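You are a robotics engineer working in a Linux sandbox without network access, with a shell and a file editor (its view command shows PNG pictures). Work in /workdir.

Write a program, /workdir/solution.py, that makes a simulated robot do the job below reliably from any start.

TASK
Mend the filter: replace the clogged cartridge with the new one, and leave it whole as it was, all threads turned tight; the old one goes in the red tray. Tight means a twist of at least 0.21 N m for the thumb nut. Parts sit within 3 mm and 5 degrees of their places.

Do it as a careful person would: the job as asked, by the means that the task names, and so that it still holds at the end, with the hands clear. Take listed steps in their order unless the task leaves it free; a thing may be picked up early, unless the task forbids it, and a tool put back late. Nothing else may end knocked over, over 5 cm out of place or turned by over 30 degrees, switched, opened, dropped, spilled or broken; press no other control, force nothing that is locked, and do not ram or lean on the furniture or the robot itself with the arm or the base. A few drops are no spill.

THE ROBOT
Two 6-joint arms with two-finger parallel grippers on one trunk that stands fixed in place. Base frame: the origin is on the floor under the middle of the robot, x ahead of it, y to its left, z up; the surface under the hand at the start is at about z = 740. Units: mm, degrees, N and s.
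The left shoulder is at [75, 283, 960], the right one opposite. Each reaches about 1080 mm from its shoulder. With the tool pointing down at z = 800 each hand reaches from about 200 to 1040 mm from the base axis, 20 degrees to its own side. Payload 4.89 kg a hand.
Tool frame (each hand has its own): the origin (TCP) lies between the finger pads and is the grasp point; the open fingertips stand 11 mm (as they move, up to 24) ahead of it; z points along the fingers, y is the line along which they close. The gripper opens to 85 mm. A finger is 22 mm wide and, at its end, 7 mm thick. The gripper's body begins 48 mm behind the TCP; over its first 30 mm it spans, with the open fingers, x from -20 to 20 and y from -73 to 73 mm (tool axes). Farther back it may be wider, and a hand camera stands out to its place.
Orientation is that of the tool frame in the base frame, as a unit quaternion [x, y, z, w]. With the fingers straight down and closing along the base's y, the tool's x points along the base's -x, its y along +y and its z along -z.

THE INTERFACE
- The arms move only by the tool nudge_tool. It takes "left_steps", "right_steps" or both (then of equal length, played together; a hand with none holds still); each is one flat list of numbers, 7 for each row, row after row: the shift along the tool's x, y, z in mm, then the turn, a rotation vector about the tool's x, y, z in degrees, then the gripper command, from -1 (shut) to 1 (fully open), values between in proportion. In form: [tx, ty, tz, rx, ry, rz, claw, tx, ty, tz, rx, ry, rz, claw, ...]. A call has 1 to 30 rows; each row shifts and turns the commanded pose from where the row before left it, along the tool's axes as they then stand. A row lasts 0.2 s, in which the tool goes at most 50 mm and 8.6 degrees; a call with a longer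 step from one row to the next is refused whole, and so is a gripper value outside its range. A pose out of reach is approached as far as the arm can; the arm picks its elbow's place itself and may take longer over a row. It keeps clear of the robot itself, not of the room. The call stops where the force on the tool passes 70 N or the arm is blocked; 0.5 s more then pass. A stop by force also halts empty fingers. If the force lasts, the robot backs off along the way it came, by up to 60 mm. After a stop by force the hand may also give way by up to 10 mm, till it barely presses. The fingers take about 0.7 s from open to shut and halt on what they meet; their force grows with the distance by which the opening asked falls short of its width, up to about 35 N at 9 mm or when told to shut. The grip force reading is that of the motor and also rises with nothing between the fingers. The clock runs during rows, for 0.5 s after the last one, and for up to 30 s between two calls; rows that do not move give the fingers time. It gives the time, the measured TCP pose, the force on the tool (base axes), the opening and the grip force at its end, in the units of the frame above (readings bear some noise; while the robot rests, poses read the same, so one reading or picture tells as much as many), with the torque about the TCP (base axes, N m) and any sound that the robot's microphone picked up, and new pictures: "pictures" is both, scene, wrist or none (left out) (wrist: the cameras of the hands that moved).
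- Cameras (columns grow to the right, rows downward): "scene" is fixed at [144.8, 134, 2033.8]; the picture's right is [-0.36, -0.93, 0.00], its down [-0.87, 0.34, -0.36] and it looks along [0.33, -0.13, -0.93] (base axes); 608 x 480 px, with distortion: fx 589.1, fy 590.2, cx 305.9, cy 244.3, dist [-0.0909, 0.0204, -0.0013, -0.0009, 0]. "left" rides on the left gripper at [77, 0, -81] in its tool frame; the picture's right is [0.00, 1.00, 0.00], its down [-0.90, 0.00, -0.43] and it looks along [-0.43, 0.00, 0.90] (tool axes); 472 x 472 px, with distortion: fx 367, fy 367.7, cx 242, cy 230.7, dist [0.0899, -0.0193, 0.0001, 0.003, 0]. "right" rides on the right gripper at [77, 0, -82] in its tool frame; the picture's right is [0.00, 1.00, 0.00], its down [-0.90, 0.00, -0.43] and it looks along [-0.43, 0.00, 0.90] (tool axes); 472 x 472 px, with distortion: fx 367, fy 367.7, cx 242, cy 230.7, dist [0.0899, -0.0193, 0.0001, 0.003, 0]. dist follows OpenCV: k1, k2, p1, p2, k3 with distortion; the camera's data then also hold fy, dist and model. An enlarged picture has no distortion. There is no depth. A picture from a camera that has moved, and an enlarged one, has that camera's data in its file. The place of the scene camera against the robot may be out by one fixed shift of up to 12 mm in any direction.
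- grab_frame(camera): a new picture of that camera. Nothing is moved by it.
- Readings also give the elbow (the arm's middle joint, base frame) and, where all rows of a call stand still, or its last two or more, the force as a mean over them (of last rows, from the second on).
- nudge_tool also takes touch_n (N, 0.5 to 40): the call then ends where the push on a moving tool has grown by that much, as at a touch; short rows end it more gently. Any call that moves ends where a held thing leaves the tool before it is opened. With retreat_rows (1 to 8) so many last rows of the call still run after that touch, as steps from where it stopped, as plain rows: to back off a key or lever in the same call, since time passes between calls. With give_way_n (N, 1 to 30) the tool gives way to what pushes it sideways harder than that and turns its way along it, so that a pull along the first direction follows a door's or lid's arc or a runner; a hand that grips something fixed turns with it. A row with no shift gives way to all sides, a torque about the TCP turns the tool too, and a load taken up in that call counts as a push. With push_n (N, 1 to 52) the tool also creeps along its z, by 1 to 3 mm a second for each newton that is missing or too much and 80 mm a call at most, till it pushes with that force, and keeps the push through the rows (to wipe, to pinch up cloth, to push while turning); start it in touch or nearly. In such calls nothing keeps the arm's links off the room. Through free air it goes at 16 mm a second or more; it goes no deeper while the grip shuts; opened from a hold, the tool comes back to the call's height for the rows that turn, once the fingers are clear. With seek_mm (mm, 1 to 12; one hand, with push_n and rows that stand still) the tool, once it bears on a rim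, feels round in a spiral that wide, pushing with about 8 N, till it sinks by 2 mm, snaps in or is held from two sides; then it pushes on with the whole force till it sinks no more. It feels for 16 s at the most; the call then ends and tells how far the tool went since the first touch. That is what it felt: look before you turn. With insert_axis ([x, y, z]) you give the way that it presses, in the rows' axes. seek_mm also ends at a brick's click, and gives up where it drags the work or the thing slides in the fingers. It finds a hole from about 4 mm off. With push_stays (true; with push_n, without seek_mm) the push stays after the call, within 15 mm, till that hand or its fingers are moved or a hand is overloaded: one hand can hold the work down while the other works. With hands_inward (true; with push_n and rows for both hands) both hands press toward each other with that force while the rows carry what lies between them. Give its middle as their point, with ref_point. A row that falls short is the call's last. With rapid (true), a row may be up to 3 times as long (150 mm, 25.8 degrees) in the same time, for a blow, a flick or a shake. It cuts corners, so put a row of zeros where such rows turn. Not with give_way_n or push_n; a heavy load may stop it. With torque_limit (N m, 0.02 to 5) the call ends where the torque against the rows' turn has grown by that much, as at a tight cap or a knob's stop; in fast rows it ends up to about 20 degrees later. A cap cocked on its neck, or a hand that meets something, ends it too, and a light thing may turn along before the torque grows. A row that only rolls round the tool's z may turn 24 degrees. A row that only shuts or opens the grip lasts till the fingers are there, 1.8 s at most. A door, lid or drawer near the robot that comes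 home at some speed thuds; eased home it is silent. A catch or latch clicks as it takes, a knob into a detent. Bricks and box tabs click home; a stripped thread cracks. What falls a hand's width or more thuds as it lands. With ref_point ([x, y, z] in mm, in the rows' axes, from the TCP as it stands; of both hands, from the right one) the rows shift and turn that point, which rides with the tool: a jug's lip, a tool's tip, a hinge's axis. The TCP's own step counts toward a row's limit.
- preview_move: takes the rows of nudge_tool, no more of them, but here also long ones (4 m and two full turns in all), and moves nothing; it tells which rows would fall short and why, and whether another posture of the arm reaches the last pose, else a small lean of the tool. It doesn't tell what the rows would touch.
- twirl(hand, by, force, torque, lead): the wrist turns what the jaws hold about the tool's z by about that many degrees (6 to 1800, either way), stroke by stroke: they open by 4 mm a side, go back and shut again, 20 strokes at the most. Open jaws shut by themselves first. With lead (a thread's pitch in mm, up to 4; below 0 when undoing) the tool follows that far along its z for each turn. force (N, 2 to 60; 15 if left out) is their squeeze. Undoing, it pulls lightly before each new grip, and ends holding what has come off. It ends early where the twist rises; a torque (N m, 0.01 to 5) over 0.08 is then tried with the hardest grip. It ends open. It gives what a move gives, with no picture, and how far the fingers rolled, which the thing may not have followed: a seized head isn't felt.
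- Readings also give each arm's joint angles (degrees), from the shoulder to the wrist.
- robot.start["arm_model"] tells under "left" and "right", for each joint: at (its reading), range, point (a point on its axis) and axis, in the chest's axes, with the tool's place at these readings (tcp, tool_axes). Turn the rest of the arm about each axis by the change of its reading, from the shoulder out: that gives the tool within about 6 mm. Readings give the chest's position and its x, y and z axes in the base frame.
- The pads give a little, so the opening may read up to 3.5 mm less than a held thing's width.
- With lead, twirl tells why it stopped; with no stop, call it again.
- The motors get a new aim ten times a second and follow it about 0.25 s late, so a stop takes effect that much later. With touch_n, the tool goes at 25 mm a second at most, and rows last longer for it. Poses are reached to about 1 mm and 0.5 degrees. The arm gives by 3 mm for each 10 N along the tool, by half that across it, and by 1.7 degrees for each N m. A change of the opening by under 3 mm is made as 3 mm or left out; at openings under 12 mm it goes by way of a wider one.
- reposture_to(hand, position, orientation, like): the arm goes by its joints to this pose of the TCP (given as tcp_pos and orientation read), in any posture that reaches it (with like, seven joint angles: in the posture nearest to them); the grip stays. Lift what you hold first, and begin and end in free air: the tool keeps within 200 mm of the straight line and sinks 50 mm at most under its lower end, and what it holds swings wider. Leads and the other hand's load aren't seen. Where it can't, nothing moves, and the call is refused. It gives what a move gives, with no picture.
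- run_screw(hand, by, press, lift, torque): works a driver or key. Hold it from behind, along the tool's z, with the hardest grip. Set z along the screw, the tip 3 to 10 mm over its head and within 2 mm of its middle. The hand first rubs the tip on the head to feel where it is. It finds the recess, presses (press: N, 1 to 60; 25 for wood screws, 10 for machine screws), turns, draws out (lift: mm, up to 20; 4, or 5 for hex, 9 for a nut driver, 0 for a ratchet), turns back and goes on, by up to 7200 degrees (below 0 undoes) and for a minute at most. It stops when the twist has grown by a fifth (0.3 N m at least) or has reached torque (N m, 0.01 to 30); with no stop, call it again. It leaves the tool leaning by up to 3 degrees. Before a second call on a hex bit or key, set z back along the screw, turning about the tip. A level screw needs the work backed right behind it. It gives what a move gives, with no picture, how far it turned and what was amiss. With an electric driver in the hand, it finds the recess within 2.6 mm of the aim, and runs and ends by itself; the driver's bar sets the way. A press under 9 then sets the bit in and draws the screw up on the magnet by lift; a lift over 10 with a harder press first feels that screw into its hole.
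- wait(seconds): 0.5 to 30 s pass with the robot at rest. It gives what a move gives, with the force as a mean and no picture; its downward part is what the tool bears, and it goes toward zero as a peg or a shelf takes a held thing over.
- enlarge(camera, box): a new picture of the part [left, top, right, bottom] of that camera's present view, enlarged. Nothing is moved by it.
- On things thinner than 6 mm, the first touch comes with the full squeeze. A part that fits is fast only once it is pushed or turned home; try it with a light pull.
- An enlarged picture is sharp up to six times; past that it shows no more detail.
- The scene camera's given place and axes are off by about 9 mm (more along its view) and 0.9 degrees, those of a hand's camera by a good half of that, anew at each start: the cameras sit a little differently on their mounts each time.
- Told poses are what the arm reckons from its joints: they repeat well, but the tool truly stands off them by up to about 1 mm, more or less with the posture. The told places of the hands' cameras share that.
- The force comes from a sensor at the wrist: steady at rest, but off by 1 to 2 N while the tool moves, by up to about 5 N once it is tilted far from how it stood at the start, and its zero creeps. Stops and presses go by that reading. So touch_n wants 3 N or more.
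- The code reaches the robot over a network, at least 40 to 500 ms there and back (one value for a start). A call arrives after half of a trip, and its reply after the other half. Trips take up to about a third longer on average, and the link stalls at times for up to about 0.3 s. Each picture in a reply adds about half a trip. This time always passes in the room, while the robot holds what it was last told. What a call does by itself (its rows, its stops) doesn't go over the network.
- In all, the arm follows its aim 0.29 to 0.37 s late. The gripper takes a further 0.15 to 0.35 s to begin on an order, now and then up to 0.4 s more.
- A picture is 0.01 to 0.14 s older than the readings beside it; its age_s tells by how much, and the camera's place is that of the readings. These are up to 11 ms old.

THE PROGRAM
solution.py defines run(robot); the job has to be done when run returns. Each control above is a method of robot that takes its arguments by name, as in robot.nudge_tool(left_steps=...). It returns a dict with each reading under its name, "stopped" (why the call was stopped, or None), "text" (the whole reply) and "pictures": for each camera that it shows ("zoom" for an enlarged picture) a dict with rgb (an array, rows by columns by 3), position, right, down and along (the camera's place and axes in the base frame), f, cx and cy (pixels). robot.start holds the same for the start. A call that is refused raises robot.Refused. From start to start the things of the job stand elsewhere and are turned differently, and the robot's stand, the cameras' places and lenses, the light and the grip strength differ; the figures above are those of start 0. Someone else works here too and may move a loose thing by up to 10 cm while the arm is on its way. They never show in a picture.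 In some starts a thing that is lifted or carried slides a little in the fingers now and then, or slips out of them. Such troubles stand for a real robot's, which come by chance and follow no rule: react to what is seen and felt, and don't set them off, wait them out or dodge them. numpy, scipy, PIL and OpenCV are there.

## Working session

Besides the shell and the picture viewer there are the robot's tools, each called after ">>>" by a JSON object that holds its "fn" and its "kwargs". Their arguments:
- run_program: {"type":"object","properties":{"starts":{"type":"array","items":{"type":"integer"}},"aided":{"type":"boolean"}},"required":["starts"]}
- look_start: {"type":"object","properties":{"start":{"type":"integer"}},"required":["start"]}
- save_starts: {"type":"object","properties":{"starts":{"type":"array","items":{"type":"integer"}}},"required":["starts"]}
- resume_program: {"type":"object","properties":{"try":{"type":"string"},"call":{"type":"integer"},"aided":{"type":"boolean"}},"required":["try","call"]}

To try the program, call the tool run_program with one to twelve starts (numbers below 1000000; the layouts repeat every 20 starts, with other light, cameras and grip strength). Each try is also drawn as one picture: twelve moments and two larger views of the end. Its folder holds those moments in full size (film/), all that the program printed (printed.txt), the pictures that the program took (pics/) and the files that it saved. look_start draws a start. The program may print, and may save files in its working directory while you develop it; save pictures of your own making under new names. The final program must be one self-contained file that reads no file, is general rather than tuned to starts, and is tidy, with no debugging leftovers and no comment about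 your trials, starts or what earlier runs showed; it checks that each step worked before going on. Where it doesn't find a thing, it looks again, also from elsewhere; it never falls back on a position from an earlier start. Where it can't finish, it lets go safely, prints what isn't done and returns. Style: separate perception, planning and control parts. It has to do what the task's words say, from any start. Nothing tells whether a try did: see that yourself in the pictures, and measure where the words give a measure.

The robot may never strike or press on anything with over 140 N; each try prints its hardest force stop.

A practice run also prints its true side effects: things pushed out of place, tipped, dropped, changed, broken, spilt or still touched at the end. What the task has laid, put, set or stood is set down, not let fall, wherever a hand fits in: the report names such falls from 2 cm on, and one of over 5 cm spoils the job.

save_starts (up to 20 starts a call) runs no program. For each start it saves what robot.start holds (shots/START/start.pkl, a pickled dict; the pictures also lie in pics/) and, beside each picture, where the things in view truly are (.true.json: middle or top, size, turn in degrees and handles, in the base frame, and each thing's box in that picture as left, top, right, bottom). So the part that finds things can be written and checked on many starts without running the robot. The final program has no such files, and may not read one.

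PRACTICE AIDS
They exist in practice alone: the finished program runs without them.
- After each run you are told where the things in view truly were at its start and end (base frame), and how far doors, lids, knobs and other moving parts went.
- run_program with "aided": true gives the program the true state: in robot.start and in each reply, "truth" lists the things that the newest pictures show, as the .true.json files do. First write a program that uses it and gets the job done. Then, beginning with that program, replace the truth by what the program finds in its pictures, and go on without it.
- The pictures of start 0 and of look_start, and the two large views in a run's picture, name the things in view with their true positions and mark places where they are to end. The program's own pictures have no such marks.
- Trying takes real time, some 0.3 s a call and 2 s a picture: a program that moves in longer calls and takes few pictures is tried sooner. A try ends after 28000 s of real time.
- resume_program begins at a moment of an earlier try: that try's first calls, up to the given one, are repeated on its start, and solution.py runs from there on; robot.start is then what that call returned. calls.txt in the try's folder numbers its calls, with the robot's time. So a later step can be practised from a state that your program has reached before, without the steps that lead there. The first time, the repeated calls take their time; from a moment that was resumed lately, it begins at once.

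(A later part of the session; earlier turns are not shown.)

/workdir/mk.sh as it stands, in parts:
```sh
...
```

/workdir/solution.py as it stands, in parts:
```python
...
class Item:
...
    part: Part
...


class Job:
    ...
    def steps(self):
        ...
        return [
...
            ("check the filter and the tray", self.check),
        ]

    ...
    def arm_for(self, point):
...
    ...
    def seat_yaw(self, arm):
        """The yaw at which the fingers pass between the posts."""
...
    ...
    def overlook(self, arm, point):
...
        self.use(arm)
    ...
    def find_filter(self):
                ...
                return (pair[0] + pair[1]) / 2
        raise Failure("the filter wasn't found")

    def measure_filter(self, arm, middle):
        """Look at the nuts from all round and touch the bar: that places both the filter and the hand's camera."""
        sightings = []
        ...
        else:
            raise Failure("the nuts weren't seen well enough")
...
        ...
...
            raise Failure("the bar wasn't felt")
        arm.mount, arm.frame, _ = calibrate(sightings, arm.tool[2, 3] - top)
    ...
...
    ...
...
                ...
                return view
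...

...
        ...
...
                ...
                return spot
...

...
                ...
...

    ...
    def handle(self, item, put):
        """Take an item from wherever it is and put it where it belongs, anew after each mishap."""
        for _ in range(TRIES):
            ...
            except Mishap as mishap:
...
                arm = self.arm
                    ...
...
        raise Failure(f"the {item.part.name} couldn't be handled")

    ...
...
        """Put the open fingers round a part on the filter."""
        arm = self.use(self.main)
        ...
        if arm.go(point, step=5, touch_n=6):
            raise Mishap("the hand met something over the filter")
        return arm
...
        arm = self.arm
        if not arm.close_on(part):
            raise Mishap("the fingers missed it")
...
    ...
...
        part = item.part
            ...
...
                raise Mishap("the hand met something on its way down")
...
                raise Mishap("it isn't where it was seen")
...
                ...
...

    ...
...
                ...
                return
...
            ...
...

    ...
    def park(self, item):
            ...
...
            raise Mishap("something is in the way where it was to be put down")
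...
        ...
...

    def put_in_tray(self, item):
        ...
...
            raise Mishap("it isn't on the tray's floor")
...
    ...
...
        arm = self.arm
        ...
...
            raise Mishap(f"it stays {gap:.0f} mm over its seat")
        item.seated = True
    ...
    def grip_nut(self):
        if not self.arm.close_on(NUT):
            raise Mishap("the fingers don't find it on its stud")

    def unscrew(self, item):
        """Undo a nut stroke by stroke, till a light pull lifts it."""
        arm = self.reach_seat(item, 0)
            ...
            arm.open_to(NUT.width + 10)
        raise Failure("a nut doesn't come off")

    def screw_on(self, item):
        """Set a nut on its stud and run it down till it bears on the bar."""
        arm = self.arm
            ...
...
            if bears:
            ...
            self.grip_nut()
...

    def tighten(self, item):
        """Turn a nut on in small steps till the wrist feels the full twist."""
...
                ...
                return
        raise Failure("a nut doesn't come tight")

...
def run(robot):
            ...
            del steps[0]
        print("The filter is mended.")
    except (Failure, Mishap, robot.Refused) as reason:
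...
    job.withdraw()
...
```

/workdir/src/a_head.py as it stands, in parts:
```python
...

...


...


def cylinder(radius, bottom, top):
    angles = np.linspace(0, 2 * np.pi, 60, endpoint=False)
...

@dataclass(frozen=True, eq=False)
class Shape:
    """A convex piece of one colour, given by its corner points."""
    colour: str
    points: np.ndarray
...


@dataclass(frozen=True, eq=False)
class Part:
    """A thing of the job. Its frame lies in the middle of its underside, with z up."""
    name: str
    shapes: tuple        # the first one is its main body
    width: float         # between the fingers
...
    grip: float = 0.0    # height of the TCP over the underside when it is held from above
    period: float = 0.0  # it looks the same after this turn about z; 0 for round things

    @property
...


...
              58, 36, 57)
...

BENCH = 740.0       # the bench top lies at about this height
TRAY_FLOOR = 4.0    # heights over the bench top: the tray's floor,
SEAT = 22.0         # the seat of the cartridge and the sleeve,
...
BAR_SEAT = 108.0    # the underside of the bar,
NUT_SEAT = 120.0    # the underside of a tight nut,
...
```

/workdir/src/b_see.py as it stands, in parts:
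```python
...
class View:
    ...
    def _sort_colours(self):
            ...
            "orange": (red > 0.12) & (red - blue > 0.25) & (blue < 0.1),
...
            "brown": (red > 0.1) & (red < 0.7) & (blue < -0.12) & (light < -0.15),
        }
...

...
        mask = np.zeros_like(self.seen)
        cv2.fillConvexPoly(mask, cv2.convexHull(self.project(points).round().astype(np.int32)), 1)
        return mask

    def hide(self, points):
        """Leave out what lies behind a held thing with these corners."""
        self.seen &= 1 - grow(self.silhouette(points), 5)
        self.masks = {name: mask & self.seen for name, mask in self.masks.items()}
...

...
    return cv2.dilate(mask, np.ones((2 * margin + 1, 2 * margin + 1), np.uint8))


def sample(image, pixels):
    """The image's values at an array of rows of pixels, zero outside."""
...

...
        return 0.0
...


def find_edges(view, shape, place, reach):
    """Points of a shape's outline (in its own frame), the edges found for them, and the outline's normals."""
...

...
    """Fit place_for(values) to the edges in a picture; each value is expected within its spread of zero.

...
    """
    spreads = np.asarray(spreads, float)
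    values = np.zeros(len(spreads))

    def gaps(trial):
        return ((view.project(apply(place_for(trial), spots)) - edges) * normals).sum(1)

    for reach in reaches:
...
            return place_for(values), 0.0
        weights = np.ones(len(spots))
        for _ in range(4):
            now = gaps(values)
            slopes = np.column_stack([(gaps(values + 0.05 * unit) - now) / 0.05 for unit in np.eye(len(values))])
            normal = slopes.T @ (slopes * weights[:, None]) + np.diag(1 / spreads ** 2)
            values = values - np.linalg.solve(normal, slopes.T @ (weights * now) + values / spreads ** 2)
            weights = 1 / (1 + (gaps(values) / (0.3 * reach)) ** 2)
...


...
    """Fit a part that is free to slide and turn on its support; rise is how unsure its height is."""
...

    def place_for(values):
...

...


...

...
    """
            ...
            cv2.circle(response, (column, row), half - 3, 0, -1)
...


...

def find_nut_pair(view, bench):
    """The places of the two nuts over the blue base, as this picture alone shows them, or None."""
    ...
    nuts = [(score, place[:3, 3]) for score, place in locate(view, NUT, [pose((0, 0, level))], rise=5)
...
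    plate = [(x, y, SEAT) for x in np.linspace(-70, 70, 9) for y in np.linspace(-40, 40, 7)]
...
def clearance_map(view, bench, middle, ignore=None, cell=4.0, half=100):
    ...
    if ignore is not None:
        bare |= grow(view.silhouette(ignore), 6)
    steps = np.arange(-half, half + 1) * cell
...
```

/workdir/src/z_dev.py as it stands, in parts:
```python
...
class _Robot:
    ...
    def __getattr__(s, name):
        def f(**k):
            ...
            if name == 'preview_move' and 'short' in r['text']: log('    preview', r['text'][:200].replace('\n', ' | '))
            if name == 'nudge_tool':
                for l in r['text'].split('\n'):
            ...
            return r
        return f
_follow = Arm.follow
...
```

```bash
cd /workdir && grep "^    #" runs/012_start0/log.txt | tail -2 | cut -c1-150; python3 - <<'E'
s=open('src/a_head.py').read()
a=s.index('@dataclass(frozen=True, eq=False)\nclass Shape'); b=s.index('BENCH = 740')
s=s[:a]+'''@dataclass(frozen=True, eq=False)
class Shape:
    """A convex piece of one colour, given by its corner points."""
    colour: str
    points: np.ndarray
    bore: float = 0.0  # of a ring: its inner width as a share of the outer one


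@dataclass(frozen=True, eq=False)
class Part:
    """A thing of the job. Its frame lies in the middle of its underside, with z up."""
    name: str
    shapes: tuple        # the first one is its main body
    width: float         # between the fingers
    middle: float        # height of the middle of what the fingers can take
    grip: float = 0.0    # height of the TCP over the underside when it is held from above
    period: float = 0.0  # it looks the same after this turn about z; 0 for round things

    @property
    def hull(self):
        return np.concatenate([shape.points for shape in self.shapes])


NUT = Part("thumb nut", (Shape("black", cylinder(15, 5, 17)), Shape("brass", cylinder(8, 0, 5))), 30, 11, 26.5)
BAR = Part("clamp bar", (Shape("steel", box(152, 28, 0, 12)),), 28, 6, 26, period=180)
LID = Part("lid", (Shape("blue", cylinder(29, 8, 22)), Shape("blue", cylinder(25, 0, 8))), 58, 15, 29.5)
SLEEVE = Part("sleeve", (Shape("orange", cylinder(29, 68, 72), 0.9), Shape("orange", cylinder(29, 0, 4), 0.9)),
              58, 36, 57)
NEW = Part("new cartridge", (Shape("pale", cylinder(21.8, 6, 60)), Shape("black", cylinder(22, 0, 6))), 44, 30, 54)
OLD = Part("clogged cartridge", (Shape("brown", cylinder(21.8, 6, 60)), Shape("black", cylinder(22, 0, 6))), 44, 30, 54)
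TRAY = Part("red tray", (Shape("red", box(128, 128, 2, 35)),), 130, 17, period=90)

'''+s[b:]
s=s.replace('''BAR_SEAT = 108.0    # the underside of the bar,''','''LID_SEAT = 86.0     # the underside of the lid,
BAR_SEAT = 108.0    # the underside of the bar,''')
s=s.replace('''def cylinder(''','''def is_upright(place):
    return place[2, 2] > 0.7


def is_lying(place):
    return abs(place[2, 2]) < 0.7


def cylinder(''')
open('src/a_head.py','w').write(s)

s=open('src/b_see.py').read()
s=s.replace('''            "brown": (red''','''            "brass": (red > 0.1) & (blue < -0.15),
            "brown": (red''')
a=s.index('def likeness('); b=s.index('def find_edges(')
s=s[:a]+'''def likeness(view, part, place):
    """About 1 where a part at this place is filled with its colours and ends at its outline, down to 0 and less."""
    if sample(view.seen, view.outline(apply(place, part.hull), 48)[1][None]).mean() < 0.55:
        return 0.0
    eye = apply(np.linalg.inv(place), view.camera[:3, 3])
    painted, agrees = np.zeros_like(view.seen), np.zeros_like(view.seen)
    for shape in sorted(part.shapes, key=lambda shape: -abs(shape.points[:, 2].mean() - eye[2])):
        region = view.silhouette(apply(place, shape.points))
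        if shape.bore:
            lower, upper = np.split(apply(place, shape.points * (shape.bore, shape.bore, 1)), 2)
            region &= 1 - (view.silhouette(lower) & view.silhouette(upper))
        agrees = np.where(region, view.masks[shape.colour], agrees)
        painted |= region
    border = (grow(painted, 6) - grow(painted, 2)) & view.seen
    spill = (view.masks[part.shapes[0].colour] & border).sum() / max(border.sum(), 1)
    return float(agrees.sum() / max((painted & view.seen).sum(), 1) - spill)


'''+s[b:]
s=s.replace('''def sample(image, pixels):''','''def grow(mask, margin):
    return cv2.dilate(mask, np.ones((2 * margin + 1, 2 * margin + 1), np.uint8))


def sample(image, pixels):''')
s=s.replace('''    def silhouette(self, points, margin=0):
        """A mask of the convex piece with these corners, grown by some pixels."""''','''    def silhouette(self, points):
        """A mask of the convex piece with these corners."""''')
s=s.replace('''        return cv2.dilate(mask, np.ones((2 * margin + 1, 2 * margin + 1), np.uint8))

    def hide''','''        return mask

    def hide''')
s=s.replace("1 - self.silhouette(points, 5)","1 - grow(self.silhouette(points), 5)").replace("view.silhouette(ignore, 6)","grow(view.silhouette(ignore), 6)")
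a=s.index('def fit_outline('); b=s.index('def find_nut_pair(')
s=s[:a]+'''def fit_outline(view, part, place_for, spreads, reaches=(10, 5, 2.5, 2.5)):
    """Fit place_for(values) to the edges in a picture; each value is expected within its spread of zero.

    Returns the place and the share of the main body's outline that lies on an edge.
    """
    spreads = np.asarray(spreads, float)
    values = np.zeros(len(spreads))

    def gaps(trial):
        return ((view.project(apply(place_for(trial), spots)) - edges) * normals).sum(1)

    for reach in reaches:
        found = [find_edges(view, shape, place_for(values), reach) for shape in part.shapes]
        spots, edges, normals = map(np.concatenate, zip(*found))
        if len(spots) < 8:
            return place_for(values), 0.0
        weights = np.ones(len(spots))
        for _ in range(4):
            now = gaps(values)
            slopes = np.column_stack([(gaps(values + 0.05 * unit) - now) / 0.05 for unit in np.eye(len(values))])
            normal = slopes.T @ (slopes * weights[:, None]) + np.diag(1 / spreads ** 2)
            values = values - np.linalg.solve(normal, slopes.T @ (weights * now) + values / spreads ** 2)
            weights = 1 / (1 + (gaps(values) / (0.3 * reach)) ** 2)
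    return place_for(values), float(np.exp(-(gaps(values)[:len(found[0][0])] / 1.5) ** 2).sum() / 96)


def slide_fit(view, part, place, rise=1e-3):
    """Fit a part that is free to slide and turn on its support; rise is how unsure its height is."""
    middle = apply(place, (0, 0, part.middle))

    def place_for(values):
        return pose(middle + values[:3], (0, 0, values[3])) @ pose(-middle) @ place

    return fit_outline(view, part, place_for, (20, 20, rise, 20 if part.period or is_lying(place) else 1e-3))


def match_solid(view, part, rests, cell=3.0):
    """Rough places where a solid part may be in one of these postures: a list of (response, place).

    Seen from above, a thing's footprint is where its colours show at both its lower and its upper end.
    """
    body = part.shapes[0].points
    heights = apply(rests[0], body)[:, 2]
    low, high = np.interp((0.15, 0.85), (0, 1), (heights.min(), heights.max()))
    steps = np.arange(-130, 131) * cell
    grid = view.on_plane(view.centre, 0.5 * (low + high)) * (1, 1, 0) + np.dstack(np.meshgrid(steps, steps, [0.0]))
    mask = np.max([view.masks[shape.colour] for shape in part.shapes], axis=0)
    pixels = [view.project(grid + (0, 0, height)) for height in (low, high)]
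    plan = np.minimum(*(sample(mask, p) + 0.5 * (1 - sample(view.seen, p)) for p in pixels))
    result = []
    for rest in rests:
        corners = apply(rest, body)[:, :2] / cell
        half = int(abs(corners).max()) + 4
        inside = np.zeros((2 * half + 1, 2 * half + 1), np.uint8)
        cv2.fillConvexPoly(inside, cv2.convexHull((corners + half).round().astype(np.int32)), 1)
        border = grow(inside, 3) - inside
        response = cv2.filter2D(plan, -1, (inside / inside.sum() - border / border.sum()).astype(np.float32))
        for _ in range(8):
            _, peak, _, (column, row) = cv2.minMaxLoc(response)
            if peak < 0.3:
                break
            result.append((peak, pose(grid[row, column]) @ rest))
            cv2.circle(response, (column, row), half - 3, 0, -1)
    return result


def match_rings(view, part, rests):
    """The same for a clear part that shows only by its rings."""
    mask = view.masks[part.shapes[0].colour]
    pixels = np.argwhere(mask)[:, ::-1]
    if len(pixels) < 30:
        return []
    pixels = pixels[::1 + len(pixels) // 1500]
    near = cv2.GaussianBlur(grow(mask, 2).astype(np.float32), (0, 0), 2) - cv2.blur(mask.astype(np.float32), (25, 25))
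    result = []
    for rest in rests:
        probes = apply(rest, part.hull[::7])
        shifts = np.concatenate([view.on_plane(pixels, probe[2]) - probe for probe in probes[:9:3]])
        response = sample(near, view.project(shifts[:, None] + probes)).mean(1)
        best = response.argmax()
        if response[best] > 0.2:
            result.append((response[best], pose(shifts[best]) @ rest))
    return result


def locate(view, part, rests, rise=1e-3, plausible=lambda place: True):
    """Where the part is seen in one of these like postures: a list of (score, place)."""
    rough = (match_rings if part.shapes[0].bore else match_solid)(view, part, rests)
    found = []
    for _, start in [match for match in sorted(rough, key=lambda match: -match[0]) if plausible(match[1])][:10]:
        place, support = slide_fit(view, part, start, rise)
        score = 0.5 * (support + likeness(view, part, place))
        if score > 0.45:
            found.append((score, place))
    return found


def gauge(view, part, hold, way, offsets):
    """How a held part sits in the tool's frame, if it may have shifted this way by about one of the offsets.

    Gives None if the part isn't seen there.
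    """
    way = view.tool[:3, :3].T @ way
    fits = []
    for offset in offsets:
        def place_for(values):
            return view.tool @ pose((offset + values[0]) * way + (0, values[1], 0)) @ hold

        place, support = fit_outline(view, part, place_for, (10, 0.5))
        fits.append((support - 0.003 * abs(offset), place))
    support, place = max(fits, key=lambda fit: fit[0])
    shift = ((np.linalg.inv(view.tool) @ place - hold)[:3, 3] @ way) * way
    return pose(shift) @ hold if support > 0.2 else None


'''+s[b:]
s=s.replace("            if abs(place[2, 3] - level) < 35]","            if score > 0.55 and abs(place[2, 3] - level) < 35]")
open('src/b_see.py','w').write(s)
E
cat > src/c_plan.py <<'E'

# ---------------------------------------------------------------------------------------------
# Planning
# ---------------------------------------------------------------------------------------------

YAW_RANGE = 125.0  # the wrist can take any yaw within this, anywhere over the bench
TRAVEL = 195.0     # heights over the bench top: of an empty hand's TCP on its way,
CARRY = 157.0      # of a carried thing's underside,
OVERVIEW = 330.0   # and of the TCP for a wide view
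TIP_FROM, TIP_TO = 60.0, -30.0  # the tool's tilts before and after a quarter turn of what it holds
UP = np.array([0.0, 0.0, 1.0])


def tool_pose(point, yaw, tilt=0.0):
    """The tool pointing down, turned by yaw about the vertical, then tilted about its closing line, camera upward."""
    return pose(point, (0, 0, yaw)) @ pose(turn=(0, 180 + tilt, 0))


def forward(yaw):
    """The level direction in which the tool's x, and its camera, stand out."""
    return tool_pose((0, 0, 0), yaw)[:3, 0]


def rows_between(poses, claw):
    """The flat list of rows that leads the tool through these poses."""
    rows = []
    for before, after in zip(poses, poses[1:]):
        change = np.linalg.inv(before) @ after
        rows += [*change[:3, 3], *Rotation.from_matrix(change[:3, :3]).as_rotvec(degrees=True), claw]
    return [float(value) for value in rows]


def straight_way(start, end, step, turn=8.0, pivot=(0, 0, 0)):
    """Poses from one (x, y, z, yaw, tilt) to another, without the first; the pivot, a tool's point, goes straight."""
    first, last = (np.r_[apply(tool_pose(state[:3], *state[3:]), pivot), state[3:]] for state in (start, end))
    change = last - first
    count = max(1, math.ceil(np.linalg.norm(change[:3]) / step), math.ceil(np.linalg.norm(change[3:]) / turn))
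    return [tool_pose(state[:3], *state[3:]) @ pose(np.negative(pivot))
            for state in np.linspace(first, last, count + 1)[1:]]


def yaws_like(yaw, period):
    """The yaws that are as good as this one and that the wrist can take."""
    return [yaw + k * period for k in range(-24, 25) if abs(yaw + k * period) <= YAW_RANGE]


def nearest(options, wanted):
    return min(options, key=lambda option: abs(option - wanted))


def postures(part, level):
    """The ways in which a part can rest at this level with its middle over the origin, in lists of like ones."""
    def resting(turn, yaws):
        turned = pose(turn=turn) @ pose((0, 0, -part.middle))
        height = level - apply(turned, part.hull)[:, 2].min()
        return [pose((0, 0, height), (0, 0, yaw)) @ turned for yaw in yaws]

    if part.period:
        return [resting((0, 0, 0), np.arange(0, part.period, 10))]
    if part is SLEEVE:
        return [resting((0, 0, 0), [0]), resting((0, 90, 0), np.arange(0, 180, 10))]
    return [resting((0, 0, 0), [0]), resting((0, 180, 0), [0]), resting((0, 90, 0), np.arange(0, 360, 15))]


def grasp_point(part, place, yaw, tilt):
    """Where the TCP goes to take a part; a tilted finger takes it with its lower corner."""
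    if is_upright(place) and not tilt:
        return place[:3, 3] + part.grip * UP
    middle = apply(place, (0, 0, part.middle))
    tip = middle - UP * min(12, middle[2] - apply(place, part.hull)[:, 2].min() - 2)
    if tilt:
        tip += forward(yaw) * (-2.5 if is_lying(place) else 1)
    return apply(tool_pose(tip, yaw, tilt), (11 if tilt else 0, 0, -fingertip(part.width)))


def pillars_of(part, place):
    """Upright cylinders (x, y, radius, top) that cover a part, or the tray's walls."""
    top = apply(place, part.hull)[:, 2].max()
    if part is TRAY:
        wall = [(along, side) for along in range(-60, 61, 10) for side in (-63, 63)]
        spots, radius = [(x, y, 0) for x, y in wall] + [(y, x, 0) for x, y in wall], 5
    elif part is BAR:
        spots, radius = [(x, 0, 0) for x in range(-64, 65, 16)], 15
    else:
        spots, radius = [(0, 0, part.middle)], part.width / 2
    return [(x, y, radius, top) for x, y, _ in apply(place, spots)]


def crowding(tool, opening, pillars, clearance):
    """How hemmed in the open hand is at this pose: by the known pillars, and by whatever else was seen."""
    inner, tip = opening / 2, fingertip(opening)
    fingers = [(x, side * (inner + y), tip) for x in (-11, 0, 11) for y in (0, 8) for side in (-1, 1)]
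    body = [(x, side * y, z) for x in (-20, 20) for side in (-1, 1)
            for y, z in ((inner + 20, -15), (73, -48), (45, -48), (15, -48))]
    body += [(x, y, -80) for x in (-38, 38) for y in (-25, 0, 25)]
    body += [(x, y, -62) for x in (60, 80, 100) for y in (-22, 0, 22)]
    points = apply(tool, fingers + body)
    pillars = np.asarray(pillars)
    gaps = np.linalg.norm(points[:, None, :2] - pillars[:, :2], axis=2) - pillars[:, 2]
    depth = np.clip(np.minimum(8 - gaps, pillars[:, 3] + 6 - points[:, None, 2]), 0, None)
    room = clearance(points)
    return (depth.max(1).sum() + np.maximum(0, 6 - room[:len(fingers)]).sum()
            + 0.01 * np.maximum(0, 15 - room[len(fingers):]).sum())


def grasp_options(part, place, wanted, pillars, clearance):
    """The (yaw, tilt) to take a part with, the best first. A lying one is best taken with its underside forward."""
    if is_lying(place):
        yaws = yaws_like(heading(place[:3, 2]), 180)
        wanted = wrap(heading(place[:3, 2]))
    else:
        yaws = yaws_like(heading(place[:3, 0]), 180) if part.period else yaws_like(wanted, 15)

    def cost(option):
        tool = tool_pose(grasp_point(part, place, *option), *option)
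        return crowding(tool, open_width(part), pillars, clearance) + 0.08 * abs(option[0] - wanted) + 0.5 * option[1]

    return sorted([(yaw, tilt) for yaw in yaws for tilt in (0.0, 35.0)], key=cost)


def open_width(part):
    return part.width + 16


def bench_spots(frame, outward):
    """A grid of places in front of the filter and to this side of it."""
    spots = np.array([frame[:3, 3] + (ahead, outward * aside, 0)
                      for ahead in range(-200, 41, 10) for aside in range(-120, 381, 10)])
    return spots[spots[:, 0] > 345]


def parking_spots(part, frame, outward, yaw, pillars, clearance):
    """Free places for a part that leave room for the hand, the best first."""
    spots = bench_spots(frame, outward)
    length = np.ptp(part.hull[:, 0]) - part.width
    spine = np.linspace(-length / 2, length / 2, 5)[:, None] * forward(yaw)
    room = clearance(spots[:, None] + spine).min(1) - part.width / 2
    merit = np.minimum(room, 55) - 0.1 * np.linalg.norm(spots - frame[:3, 3] - (0, 120 * outward, 0), axis=1)
    best = [k for k in np.argsort(-merit) if room[k] > 20][:150]
    costs = {k: crowding(tool_pose(spots[k] + part.grip * UP, yaw), 85, pillars, clearance) - merit[k] for k in best}
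    return [spots[k] for k in sorted(best, key=costs.get)]


def turning_spots(frame, outward, pillars, clearance):
    """Places and yaws where the hand has room to swing sideways for a quarter turn, the best first."""
    spots = bench_spots(frame, outward)
    pillars = np.array([pillar for pillar in pillars if pillar[3] > frame[2, 3] + 30])
    options = []
    for yaw in (-90, 90):
        near = spots[:, None] + np.linspace(-60, 40, 5)[:, None] * forward(yaw)
        far = spots[:, None] + np.linspace(-260, 150, 15)[:, None] * forward(yaw)
        gaps = np.linalg.norm(far[:, :, None, :2] - pillars[:, :2], axis=3) - pillars[:, 2]
        room = np.minimum(clearance(near).min(1) + 20, gaps.min((1, 2)))
        merit = np.minimum(room, 95) - 0.05 * np.linalg.norm(spots - frame[:3, 3], axis=1)
        options += [(merit[k], spots[k], yaw) for k in np.flatnonzero(room > 60)]
    return [option[1:] for option in sorted(options, key=lambda option: -option[0])]


def search_points(near):
    """Places on the bench to look at, the nearest to this one first."""
    points = [np.array([x, y], float) for x in (380, 600) for y in (-480, -240, 0, 240, 480)]
    return sorted(points, key=lambda point: np.linalg.norm(point - near[:2]))

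E
cat > src/d_arm.py <<'E'

# ---------------------------------------------------------------------------------------------
# Control of one arm
# ---------------------------------------------------------------------------------------------


class Mishap(Exception):
    """A step went wrong in a way that another try may put right."""


class Failure(Exception):
    """The job can't go on."""


class Arm:
    """One arm. Rows act on the commanded pose, so that pose is kept here as the aim."""

    def __init__(self, robot, side):
        self.robot, self.side = robot, side
        self.outward = 1 if side == "left" else -1
        model = robot.start["arm_model"][side]
        self.roll_sign = np.sign(np.dot(model["axis"][-1], model["tool_axes"][2]))
        self.roll_limit = model["range"][-1][1] - 10
        self.mount = np.eye(4)  # the camera's true pose against its told one
        self.frame = None       # the filter's frame as this arm reckons it
        self.part = None        # what the fingers hold,
        self.hold = None        # and its pose in the tool's frame
        self.claw = 1.0
        self._read(robot.start)
        self.aim = self.tool.copy()

    def _read(self, reply):
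        self.tool = pose(reply[f"{self.side}_tcp_pos"])
        self.tool[:3, :3] = Rotation.from_quat(reply[f"{self.side}_orientation"]).as_matrix()
        self.opening = reply[f"{self.side}_opening"]
        self.lift_force = reply[f"{self.side}_contact_force"][2]
        self.twist = reply[f"{self.side}_moment"][2]  # grows as the hand meets resistance turning clockwise
        self.wrist = self.roll_sign * reply[f"{self.side}_joint angles"][-1]  # grows clockwise from above

    @property
    def state(self):
        """The aim as (x, y, z, yaw, tilt), with the yaw counted the way the wrist is wound."""
        yaw = wrap(heading(self.aim[:3, 1]) - 90 + self.wrist) - self.wrist
        pointing = tool_pose((0, 0, 0), yaw)[:3, :3].T @ self.aim[:3, 2]
        return np.r_[self.aim[:3, 3], yaw, math.degrees(math.atan2(pointing[0], pointing[2]))]

    @property
    def point(self):
        return self.aim[:3, 3].copy()

    @property
    def bench(self):
        return BENCH if self.frame is None else self.frame[2, 3]

    @property
    def load(self):
        """The pose of the held part."""
        return self.tool @ self.hold

    @property
    def underside(self):
        """The height of the held part's lowest point."""
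        return apply(self.load, self.part.hull)[:, 2].min()

    def _nudge(self, poses, **options):
        reply = self.robot.nudge_tool(**{f"{self.side}_steps": rows_between([self.aim] + poses, self.claw)}, **options)
        self._read(reply)
        stopped = reply["stopped"]
        if self.part and (self.opening < self.part.width - 5 or "left the tool" in (stopped or "")):
            self.part, self.aim = None, self.tool.copy()
            raise Mishap("it slipped out of the fingers")
        return stopped

    def follow(self, poses, pause=0, **limit):
        """Lead the aim through these poses. Tells whether the given limit, a touch or a torque, ended the way early."""
        poses = list(poses) + [poses[-1]] * pause
        for first in range(0, len(poses), 30):
            chunk = poses[first:first + 30]
            if self._nudge(chunk, **limit):
                self.aim = self.tool.copy()
                if not limit:
                    raise Mishap("the arm was held up")
                return True
            self.aim = chunk[-1].copy()
        return False

    def go(self, point, yaw=None, tilt=None, step=45.0, pivot=(0, 0, 0), pause=0, **limit):
        start = self.state
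        end = np.r_[point, start[3] if yaw is None else yaw, start[4] if tilt is None else tilt]
        return self.follow(straight_way(start, end, step, pivot=pivot), pause, **limit)

    def rise(self, by, **options):
        return self.go(self.point + by * UP, **options)

    def travel(self, point, yaw, tilt=0.0):
        """Go up and across to a point, or to as low over it as is clear of all that stands on the bench."""
        clear = self.bench + TRAVEL
        if self.part:
            clear = max(clear - 12, self.bench + CARRY + self.tool[2, 3] - self.underside)
        if self.point[2] < clear - 3:
            self.rise(clear - self.point[2], step=18 if self.part else 30)
        target = np.r_[point[:2], max(clear, point[2])]
        for _ in range(3):
            self.go(target, yaw, tilt, step=25 if self.part else 45)
            self.aim = self.tool.copy()
            if np.linalg.norm(self.point - target) < 3:
                return
        raise Mishap("the arm doesn't get there")

    def settle(self, point, offset=(0, 0, 0)):
        """In free air, bring a point of the tool's frame closely over this point, going by the readings."""
        for _ in range(2):
            error = (point - apply(self.tool, offset)) * (1, 1, 0)
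            if np.linalg.norm(error) < 0.6:
                return
            self.aim[:2, 3] = self.tool[:2, 3]
            self.go(self.point + error, step=10)

    def can_reach(self, *states):
        """Whether the arm can go through these (x, y, z, yaw, tilt) one after the other."""
        states = [self.state] + [np.asarray(state, float) for state in states]
        way = [place for start, end in zip(states, states[1:]) for place in straight_way(start, end, 300, 60)]
        reply = self.robot.preview_move(**{f"{self.side}_steps": rows_between([self.aim] + way, self.claw)})
        return "fall short" not in reply["text"]

    def roll(self, angle, rate=24.0, advance=0.0, pause=0, **limit):
        """Turn clockwise about the tool's z, going ahead by so much on the way."""
        count = max(1, math.ceil(abs(angle) / (rate - 0.01)))
        shares = np.arange(1, count + 1) / count
        return self.follow([self.aim @ pose((0, 0, advance * s), (0, 0, angle * s)) for s in shares], pause, **limit)

    def wind_to(self, wrist):
        self.roll(wrist - self.wrist)

    def open_to(self, opening):
        self.part = None
        self.claw = float(np.clip(opening / 42.5 - 1, -1, 1))
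        if abs(self.opening - opening) > 1.5:
            self.follow([self.aim])

    def close_on(self, part):
        """Shut the fingers; tells whether they hold something as wide as this part."""
        self.claw = -1.0
        self.follow([self.aim])
        return -4 < self.opening - part.width < 2.5

    def seek(self, width):
        """Let the held part feel its way off a rim and into its seat."""
        self._nudge([self.aim] * 2, push_n=6, seek_mm=width)
        self.aim = self.tool.copy()

    def look(self, past_load=False):
        picture = self.robot.grab_frame(camera=self.side)["pictures"][self.side]
        view = View(picture, self.tool, self.opening, self.mount)
        if past_load and self.part:
            view.hide(apply(self.load, self.part.hull))
        return view

    def regauge(self, way=-UP, offsets=(0, 6, 12, 18)):
        """Look how the load sits in the fingers, in which it may have slid."""
        hold = gauge(self.look(), self.part, self.hold, way, offsets)
        if hold is not None:
            self.hold = hold

    def lower(self, level, clear):
        """Lower the load, by touch from the clear height on; gives how far it stays over the level."""
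        if self.underside > clear + 5:
            self.rise(clear - self.underside, step=15)
        if self.underside > level + 15:
            self.regauge()
        touched = self.underside > level + 15 and self.rise(level + 6 - self.underside, step=5, touch_n=4)
        if not (touched or self.rise(level - 22 - self.underside, step=2, touch_n=4)):
            raise Mishap("it doesn't come to bear")
        if abs(self.underside - level) > 2:
            self.regauge()
        return self.underside - level

    def release(self):
        self.open_to(open_width(self.part))
        self.rise(70, step=15)

    def tip_over(self, part, place, yaw):
        """Give a part that rests between the fingers a quarter turn, its forward side down; ends holding it."""
        self.open_to(part.width + 5)
        point = grasp_point(part, place, yaw, TIP_FROM)
        if self.go(point, yaw, TIP_FROM, step=5, pivot=(0, 0, fingertip(part.width)), touch_n=12):
            raise Mishap("the hand has no room to tilt")
        if not self.close_on(part):
            raise Mishap("the fingers lost it while tilting")
        self.part, self.hold = part, np.linalg.inv(self.tool) @ place
        self.rise(25, step=8)
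        pivot = apply(self.hold, (0, 0, part.middle))
        point = apply(tool_pose(apply(self.aim, pivot), yaw, TIP_TO), -pivot)
        if self.go(point, yaw, TIP_TO, pivot=pivot, touch_n=12):
            raise Mishap("the hand has no room to tilt")
        self.lower(self.bench, self.bench + 40)

E
cat > src/e_job.py <<'E'

# ---------------------------------------------------------------------------------------------
# The job
# ---------------------------------------------------------------------------------------------

TIGHT = 0.31  # the twist that the nuts are given: half as much again as is asked
TRIES = 8


@dataclass(eq=False)
class Item:
    """A loose part of the filter, and what is known of it."""
    part: Part
    seat: tuple               # in the filter's frame
    rim: float                # height of the first thing that it may meet on its way down to the seat
    seated: bool = True
    place: np.ndarray = None  # its pose where it was last known to be, off its seat
    spot: np.ndarray = None   # a free place on the bench for it
    rise: float = 0.0         # of a nut: how far up its thread it is,
    free_run: float = 0.0     # and the turn from its seat that its thread is known to last


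class Job:
    def __init__(self, robot):
        self.left, self.right = Arm(robot, "left"), Arm(robot, "right")
        self.arm = self.right   # the one at work
        self.main = self.right  # the one on the tray's side
        self.nuts = [Item(NUT, (side * STUD_OFFSET, 0, NUT_SEAT), STUD_TIP) for side in (-1, 1)]
        self.bar = Item(BAR, (0, 0, BAR_SEAT), STUD_TIP)
        self.lid = Item(LID, (0, 0, LID_SEAT), LID_SEAT + 8)
        self.sleeve = Item(SLEEVE, (0, 0, SEAT), SEAT + 60)
        self.old = Item(OLD, (0, 0, SEAT), SEAT + 12)
        self.new = Item(NEW, (0, 0, SEAT), SEAT + 12, seated=False)
        self.tray = Item(TRAY, (0, 0, 0), 0, seated=False)
        self.items = self.nuts + [self.bar, self.lid, self.sleeve, self.old, self.new, self.tray]

    def steps(self):
        first, second = self.nuts
        return [
            ("find the filter, the tray and the new cartridge", self.survey),
            ("take the first nut off", self.handle, first, self.park),
            ("take the second nut off", self.handle, second, self.park),
            ("take the bar off", self.handle, self.bar, self.park),
            ("take the lid off", self.handle, self.lid, self.park),
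            ("take the sleeve off", self.handle, self.sleeve, self.park),
            ("put the clogged cartridge in the tray", self.handle, self.old, self.put_in_tray),
            ("fit the new cartridge", self.handle, self.new, self.fit),
            ("fit the sleeve", self.handle, self.sleeve, self.fit),
            ("fit the lid", self.handle, self.lid, self.fit),
            ("fit the bar", self.handle, self.bar, self.fit),
            ("screw the first nut on", self.handle, first, self.screw_on),
            ("screw the second nut on", self.handle, second, self.screw_on),
            ("tighten the second nut", self.tighten, second),
            ("tighten the first nut", self.tighten, first),
            ("try the second nut again", self.tighten, second),
            ("check the filter and the tray", self.check),
        ]

    # Sharing the bench between the arms

    def rest(self, arm):
        middle = 0 if self.main.frame is None else self.main.frame[1, 3]
        point = np.array([430, arm.outward * max(420, arm.outward * middle + 350), arm.bench + OVERVIEW])
        if np.linalg.norm(arm.point - point) > 20:
            arm.travel(point, 0)

    def other(self, arm):
        return self.left if arm is self.right else self.right

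    def use(self, arm):
        self.rest(self.other(arm))
        self.arm = arm
        return arm

    def arm_for(self, point):
        """The arm with a load; else the main one, unless the point lies well over on the other one's side."""
        if self.arm.part:
            return self.arm
        return self.main if self.main.outward * point[1] > -150 else self.other(self.main)

    def seat_yaw(self, arm):
        """The yaw at which the fingers pass between the posts."""
        return nearest(yaws_like(heading(arm.frame[:3, 0]), 180), -90 * arm.outward)

    def pillars(self, without=None):
        """What is known to stand on the bench."""
        frame = self.arm.frame
        result = [(*apply(frame, nut.seat)[:2], 7, frame[2, 3] + STUD_TIP) for nut in self.nuts]
        for item in self.items:
            place = frame @ pose(item.seat) if item.seated else item.place
            if item is not without and place is not None:
                result += pillars_of(item.part, place)
        return result

    # Finding things

    def overlook(self, arm, point):
        """A wide view of the bench round this point, from as high as the arm can get there; or None."""
        self.use(arm)
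        for height in (OVERVIEW, OVERVIEW - 50):
            place = np.array([max(point[0], 370), point[1], arm.bench + height])
            if arm.can_reach((*place, 0, 0)):
                arm.travel(place, 0)
                if not arm.part:
                    arm.open_to(85)
                return arm.look(past_load=True)
        return None

    def survey(self):
        middle = self.find_filter()
        for arm in (self.left, self.right):
            self.measure_filter(self.use(arm), middle)
            middle = arm.frame[:3, 3]
        self.tray.place = pose(middle + (0, -250, 0))
        self.search(self.tray)
        self.main = self.left if self.tray.place[1, 3] > middle[1] else self.right
        self.new.place = pose(middle - (0, 200 * self.main.outward, 0))
        self.search(self.new)

    def find_filter(self):
        for point in [np.array([500, 0])] + search_points(np.array([500, 0])):
            view = self.overlook(self.left if point[1] >= 0 else self.right, point)
            pair = view and find_nut_pair(view, BENCH)
            if pair:
                return (pair[0] + pair[1]) / 2
        raise Failure("the filter wasn't found")

    def measure_filter(self, arm, middle):
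        """Look at the nuts from all round and touch the bar: that places both the filter and the hand's camera."""
        sightings = []
        for yaws in ((0, -120, -45, 45, 120, 0), (20, -100, -25, 65, 100, -20)):
            for yaw, height in zip(yaws, (255, 200, 225, 200, 225, 195)):
                arm.travel(np.r_[middle[:2], BENCH + height], yaw)
                view = arm.look()
                pair = find_nut_pair(view, BENCH)
                if pair:
                    sightings.append((view, pair))
            if len(sightings) >= 5:
                _, frame, error = calibrate(sightings, BENCH)
                if error < 0.8:
                    break
        else:
            raise Failure("the nuts weren't seen well enough")
        arm.travel(frame[:3, 3], heading(frame[:3, 0]) - 90)
        arm.open_to(30)
        top = NUT_SEAT + fingertip(30)
        if not (arm.rise(top + 8 - TRAVEL, step=5, touch_n=4) or arm.rise(-30, step=2, touch_n=4)):
            raise Failure("the bar wasn't felt")
        arm.mount, arm.frame, _ = calibrate(sightings, arm.tool[2, 3] - top)
        arm.rise(TRAVEL - top, step=20)
        arm.open_to(85)

    def sight(self, view, item):
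        """Where this view shows an item, on the bench, in the tray or on the filter; or None."""
        part, frame = item.part, self.arm.frame
        around = cylinder(np.ptp(part.hull[:, 0]) / 2 + 15, 0, 0)
        taken = [other.place[:3, 3] for other in self.items if other is not item and other.part is part
                 and not other.seated]

        def lies_on(colour, level):
            def test(place):
                point = np.r_[apply(place, (0, 0, part.middle))[:2], frame[2, 3] + level]
                return (view.share(colour, point + around) > 0.3
                        and all(np.linalg.norm(point - other) > 15 for other in taken))
            return test

        found = [sighting for colour, level in (("bench", 0), ("red", TRAY_FLOOR))
                 for rests in postures(part, frame[2, 3] + level)
                 for sighting in locate(view, part, rests, plausible=lies_on(colour, level)) if sighting[0] > 0.6]
        return max(found, key=lambda sighting: sighting[0], default=(0, None))[1]

    def search(self, item):
        """Look for an item where it is expected, and then all over the bench; gives the view that shows it."""
        near = item.place[:3, 3]
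        for point in [near] + search_points(near):
            view = self.overlook(self.arm_for(point), point)
            place = view and self.sight(view, item)
            if place is not None:
                item.place = place
                return view
        raise Failure(f"the {item.part.name} wasn't found")

    def free_room(self, arm):
        """The clearance of the bench in front of the filter and on this arm's side of it."""
        middle = arm.frame[:3, 3] + (-90, 130 * arm.outward, 0)
        view = self.overlook(arm, middle)
        if view is None:
            raise Failure("the bench can't be overlooked")
        return clearance_map(view, arm.bench, middle)

    def choose_spot(self, item):
        arm, yaw = self.main, self.seat_yaw(self.main)
        clearance = self.free_room(arm)
        for spot in parking_spots(item.part, arm.frame, arm.outward, yaw, self.pillars(item), clearance)[:40:4]:
            if arm.can_reach((*spot + item.part.grip * UP, yaw, 0)):
                return spot
        raise Failure(f"there is no room to put the {item.part.name} down")

    def choose_turning_spot(self, item):
        arm = self.arm
        clearance = self.free_room(arm)
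        for spot, yaw in turning_spots(arm.frame, arm.outward, self.pillars(item), clearance)[:100:5]:
            if arm.can_reach(*((*spot + 25 * UP, yaw, tilt) for tilt in (0, TIP_FROM, TIP_TO))):
                return spot, yaw
        raise Failure(f"there is no room to stand the {item.part.name} up")

    # Taking things

    def handle(self, item, put):
        """Take an item from wherever it is and put it where it belongs, anew after each mishap."""
        for _ in range(TRIES):
            try:
                if self.arm.part is None:
                    self.take(item)
                put(item)
                return
            except Mishap as mishap:
                print(f"The {item.part.name}: {mishap}.")
                arm = self.arm
                if arm.part is None and arm.claw == -1:
                    item.seated, item.place = False, pose(np.r_[arm.point[:2], arm.bench])
                    arm.open_to(open_width(item.part))
        raise Failure(f"the {item.part.name} couldn't be handled")

    def take(self, item):
        if item.seated:
            item.spot = self.choose_spot(item)
            self.unscrew(item) if item.part is NUT else self.take_from_seat(item)
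        else:
            self.take_loose(item)
        item.seated, item.place = False, None
        self.arm.rise(20, step=8)

    def reach_seat(self, item, yaw):
        """Put the open fingers round a part on the filter."""
        arm = self.use(self.main)
        point = apply(arm.frame, item.seat) + (item.part.grip + item.rise) * UP
        arm.travel(point, yaw)
        arm.open_to(open_width(item.part))
        if arm.go(point, step=5, touch_n=6):
            raise Mishap("the hand met something over the filter")
        return arm

    def grip(self, part, place, point):
        """Shut the fingers on a part, with the TCP about at the planned point, and see how it sits in them."""
        arm = self.arm
        if not arm.close_on(part):
            raise Mishap("the fingers missed it")
        arm.part, arm.hold = part, np.linalg.inv(arm.aim) @ place
        arm.hold = pose(apply(np.linalg.inv(arm.tool), point) * (1, 0, 1)) @ arm.hold
        arm.regauge(forward(arm.state[3]), (0, -5, 5))

    def take_from_seat(self, item):
        arm = self.reach_seat(item, self.seat_yaw(self.main))
        self.grip(item.part, arm.frame @ pose(item.seat), arm.point)

    def approach(self, item):
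        """Bring the open hand over a loose item and look at it closely; gives the yaw and the tilt to take it with."""
        part = item.part
        view = self.search(item)
        arm = self.use(self.arm_for(item.place[:3, 3]))
        clearance = clearance_map(view, arm.bench, item.place[:3, 3], ignore=apply(item.place, part.hull))
        for _ in range(3):
            rough = item.place
            options = grasp_options(part, rough, self.seat_yaw(arm), self.pillars(item), clearance)
            yaw, tilt = next((option for option in options[:8]
                              if arm.can_reach((*grasp_point(part, rough, *option), *option))), options[0])
            point = grasp_point(part, rough, yaw, tilt)
            arm.travel(point, yaw, tilt)
            arm.open_to(open_width(part))
            if arm.go(point + 75 * UP, step=5, touch_n=6):
                raise Mishap("the hand met something on its way down")
            place = self.sight(arm.look(), item)
            if place is None:
                raise Mishap("it isn't where it was seen")
            item.place = place
            if np.linalg.norm(grasp_point(part, place, yaw, tilt) - point) < 15 and is_lying(place) == is_lying(rough):
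                if is_lying(place) or part.period:
                    axis = heading(place[:3, 2 if is_lying(place) else 0])
                    yaw += wrap(axis - yaw, 180)
                return yaw, tilt
        raise Mishap("it doesn't stay in one place")

    def pick(self, item, yaw, tilt):
        arm = self.arm
        point = grasp_point(item.part, item.place, yaw, tilt)
        arm.go(np.r_[point[:2], arm.point[2]], yaw, tilt, step=10)
        if arm.go(point, step=5, touch_n=6):
            raise Mishap("the hand met something on its way down")
        self.grip(item.part, item.place, point)

    def take_loose(self, item):
        """Take an item off the bench. One that has toppled, or that is hemmed in, is first stood up in the open."""
        for _ in range(5):
            yaw, tilt = self.approach(item)
            if is_upright(item.place) and not tilt:
                if item.place[2, 3] < self.arm.bench + 2:
                    item.spot = item.place[:3, 3]
                self.pick(item, yaw, tilt)
                return
            print(f"The {item.part.name} has to be stood up.")
            spot, turning_yaw = self.choose_turning_spot(item)
            self.pick(item, *self.approach(item))
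            self.stand_up(item, spot, turning_yaw)
        raise Mishap("it doesn't stand up")

    def stand_up(self, item, spot, yaw):
        arm, part = self.arm, item.part
        arm.rise(20, step=8)
        arm.travel(spot, yaw, arm.state[4])
        arm.lower(arm.bench, arm.bench + 30)
        for _ in range(2):
            place = pose((arm.bench - arm.underside) * UP) @ arm.load
            if is_upright(place) or (is_lying(place) and place[:3, 2] @ forward(yaw) > 0):
                break
            arm.tip_over(part, place, yaw)
        item.place = arm.load
        arm.release()

    # Putting things down

    def park(self, item):
        arm = self.arm
        arm.travel(item.spot, self.seat_yaw(arm))
        if abs(arm.lower(arm.bench, arm.bench + 30)) > 4:
            arm.travel(arm.point, self.seat_yaw(arm))
            item.spot = self.choose_spot(item)
            raise Mishap("something is in the way where it was to be put down")
        item.place = arm.load
        arm.release()
        if self.sight(arm.look(), item) is None:
            raise Mishap("it isn't seen where it was put down")

    def put_in_tray(self, item):
        arm = self.arm
        arm.travel(self.tray.place[:3, 3] + (50, 0, 0), 0)
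        place = self.sight(arm.look(past_load=True), self.tray)
        if place is None:
            self.search(self.tray)
        else:
            self.tray.place = place
        arm.travel(self.tray.place[:3, 3], 0)
        gap = arm.lower(arm.bench + TRAY_FLOOR, arm.bench + 55)
        if abs(gap) > 5 or arm.look(past_load=True).share("red", arm.load[:3, 3] + cylinder(32, 0, 0)) < 0.7:
            raise Mishap("it isn't on the tray's floor")
        item.place = arm.load
        arm.release()

    def insert(self, item, level):
        """Bring the load down on to its seat, till its underside is at this height over the bench."""
        arm = self.arm
        seat = apply(arm.frame, item.seat)
        level, rim = arm.bench + level, arm.bench + item.rim
        arm.travel(seat, self.seat_yaw(arm))
        arm.regauge()
        over = seat - arm.tool[:3, :3] @ arm.hold[:3, 3]
        if arm.underside > rim + 30:
            arm.go(np.r_[over[:2], arm.point[2] + rim + 25 - arm.underside], step=15)
        if not arm.go(np.r_[over[:2], arm.point[2] + rim + 5 - arm.underside], step=5, touch_n=4):
            arm.settle(seat, arm.hold[:3, 3])
        gap = arm.lower(level, arm.underside)
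        for width in (3, 5):
            if gap > 2.5:
                arm.seek(width)
                gap = arm.lower(level, arm.underside)
        if abs(gap) > 2.5:
            raise Mishap(f"it stays {gap:.0f} mm over its seat")
        item.seated = True

    def fit(self, item):
        self.insert(item, item.seat[2])
        self.arm.release()
        self.arm.look()

    # The nuts

    def grip_nut(self):
        if not self.arm.close_on(NUT):
            raise Mishap("the fingers don't find it on its stud")

    def unscrew(self, item):
        """Undo a nut stroke by stroke, till a light pull lifts it."""
        arm = self.reach_seat(item, 0)
        turned = 0.0
        for _ in range(14):
            arm.wind_to(arm.roll_limit)
            idle = arm.lift_force
            self.grip_nut()
            stroke = arm.wrist + arm.roll_limit
            arm.roll(-stroke, advance=-stroke / 360 * PITCH)
            item.rise = min(THREAD_LENGTH, item.rise + stroke / 360 * PITCH)
            arm.rise(3.5, step=2, pause=2)
            if arm.lift_force > idle - 3.5:
                arm.part, arm.hold = NUT, np.linalg.inv(tool_pose(NUT.grip * UP, 0))
                return
            turned += stroke
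            item.free_run = max(item.free_run, turned)
            arm.rise(-3.5, step=2)
            arm.open_to(NUT.width + 10)
        raise Failure("a nut doesn't come off")

    def screw_on(self, item):
        """Set a nut on its stud and run it down till it bears on the bar."""
        arm = self.arm
        self.insert(item, NUT_SEAT + THREAD_LENGTH)
        item.rise = THREAD_LENGTH
        seat = apply(arm.frame, item.seat) + NUT.grip * UP
        arm.rise(-1.2, step=2)
        turned = 0.0
        for _ in range(14):
            stroke = arm.roll_limit - arm.wrist
            quick = turned + stroke < item.free_run + 20
            advance = min(stroke / 360 * PITCH, item.rise)
            before = arm.wrist
            bears = arm.roll(stroke, 24 if quick else 7, advance, torque_limit=0.15 if quick else 0.08)
            turned += arm.wrist - before
            item.rise -= advance
            arm.open_to(NUT.width + 10)
            if bears and turned < item.free_run - 90:
                raise Mishap("it binds on its thread")
            if bears:
                item.rise = 0.0
                return
            arm.go(seat + item.rise * UP)
            arm.wind_to(-arm.roll_limit)
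            self.grip_nut()
        raise Mishap("it doesn't run down")

    def tighten(self, item):
        """Turn a nut on in small steps till the wrist feels the full twist."""
        arm = self.reach_seat(item, 90 * -self.main.outward)
        for _ in range(3):
            arm.wind_to(-100)
            arm.roll(0, pause=2)
            idle = arm.twist
            self.grip_nut()
            while arm.twist - idle < TIGHT and arm.wrist < 100:
                arm.roll(float(np.clip((TIGHT - arm.twist + idle) / 0.06, 1.5, 5)), pause=2)
            tight = arm.twist - idle >= TIGHT
            arm.open_to(open_width(NUT))
            if tight:
                return
        raise Failure("a nut doesn't come tight")

    def check(self):
        arm = self.use(self.main)
        arm.travel(arm.frame[:3, 3] + (0, 0, 210), 0)
        arm.open_to(85)
        arm.look()

    def withdraw(self):
        for arm in (self.arm, self.other(self.arm)):
            self.rest(arm)


def run(robot):
    job = Job(robot)
    steps = job.steps()
    try:
        while steps:
            _, step, *arguments = steps[0]
            step(*arguments)
            del steps[0]
        print("The filter is mended.")
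    except (Failure, Mishap, robot.Refused) as reason:
        print(f"Stopped: {reason}. Not done: {'; '.join(step[0] for step in steps)}.")
    job.withdraw()
E
python3 - <<'E'
s=open('/workdir/src/z_dev.py').read()
a=s.index('_gauge = gauge'); b=s.index('_run = run')
s=s[:a]+'''_gauge = gauge
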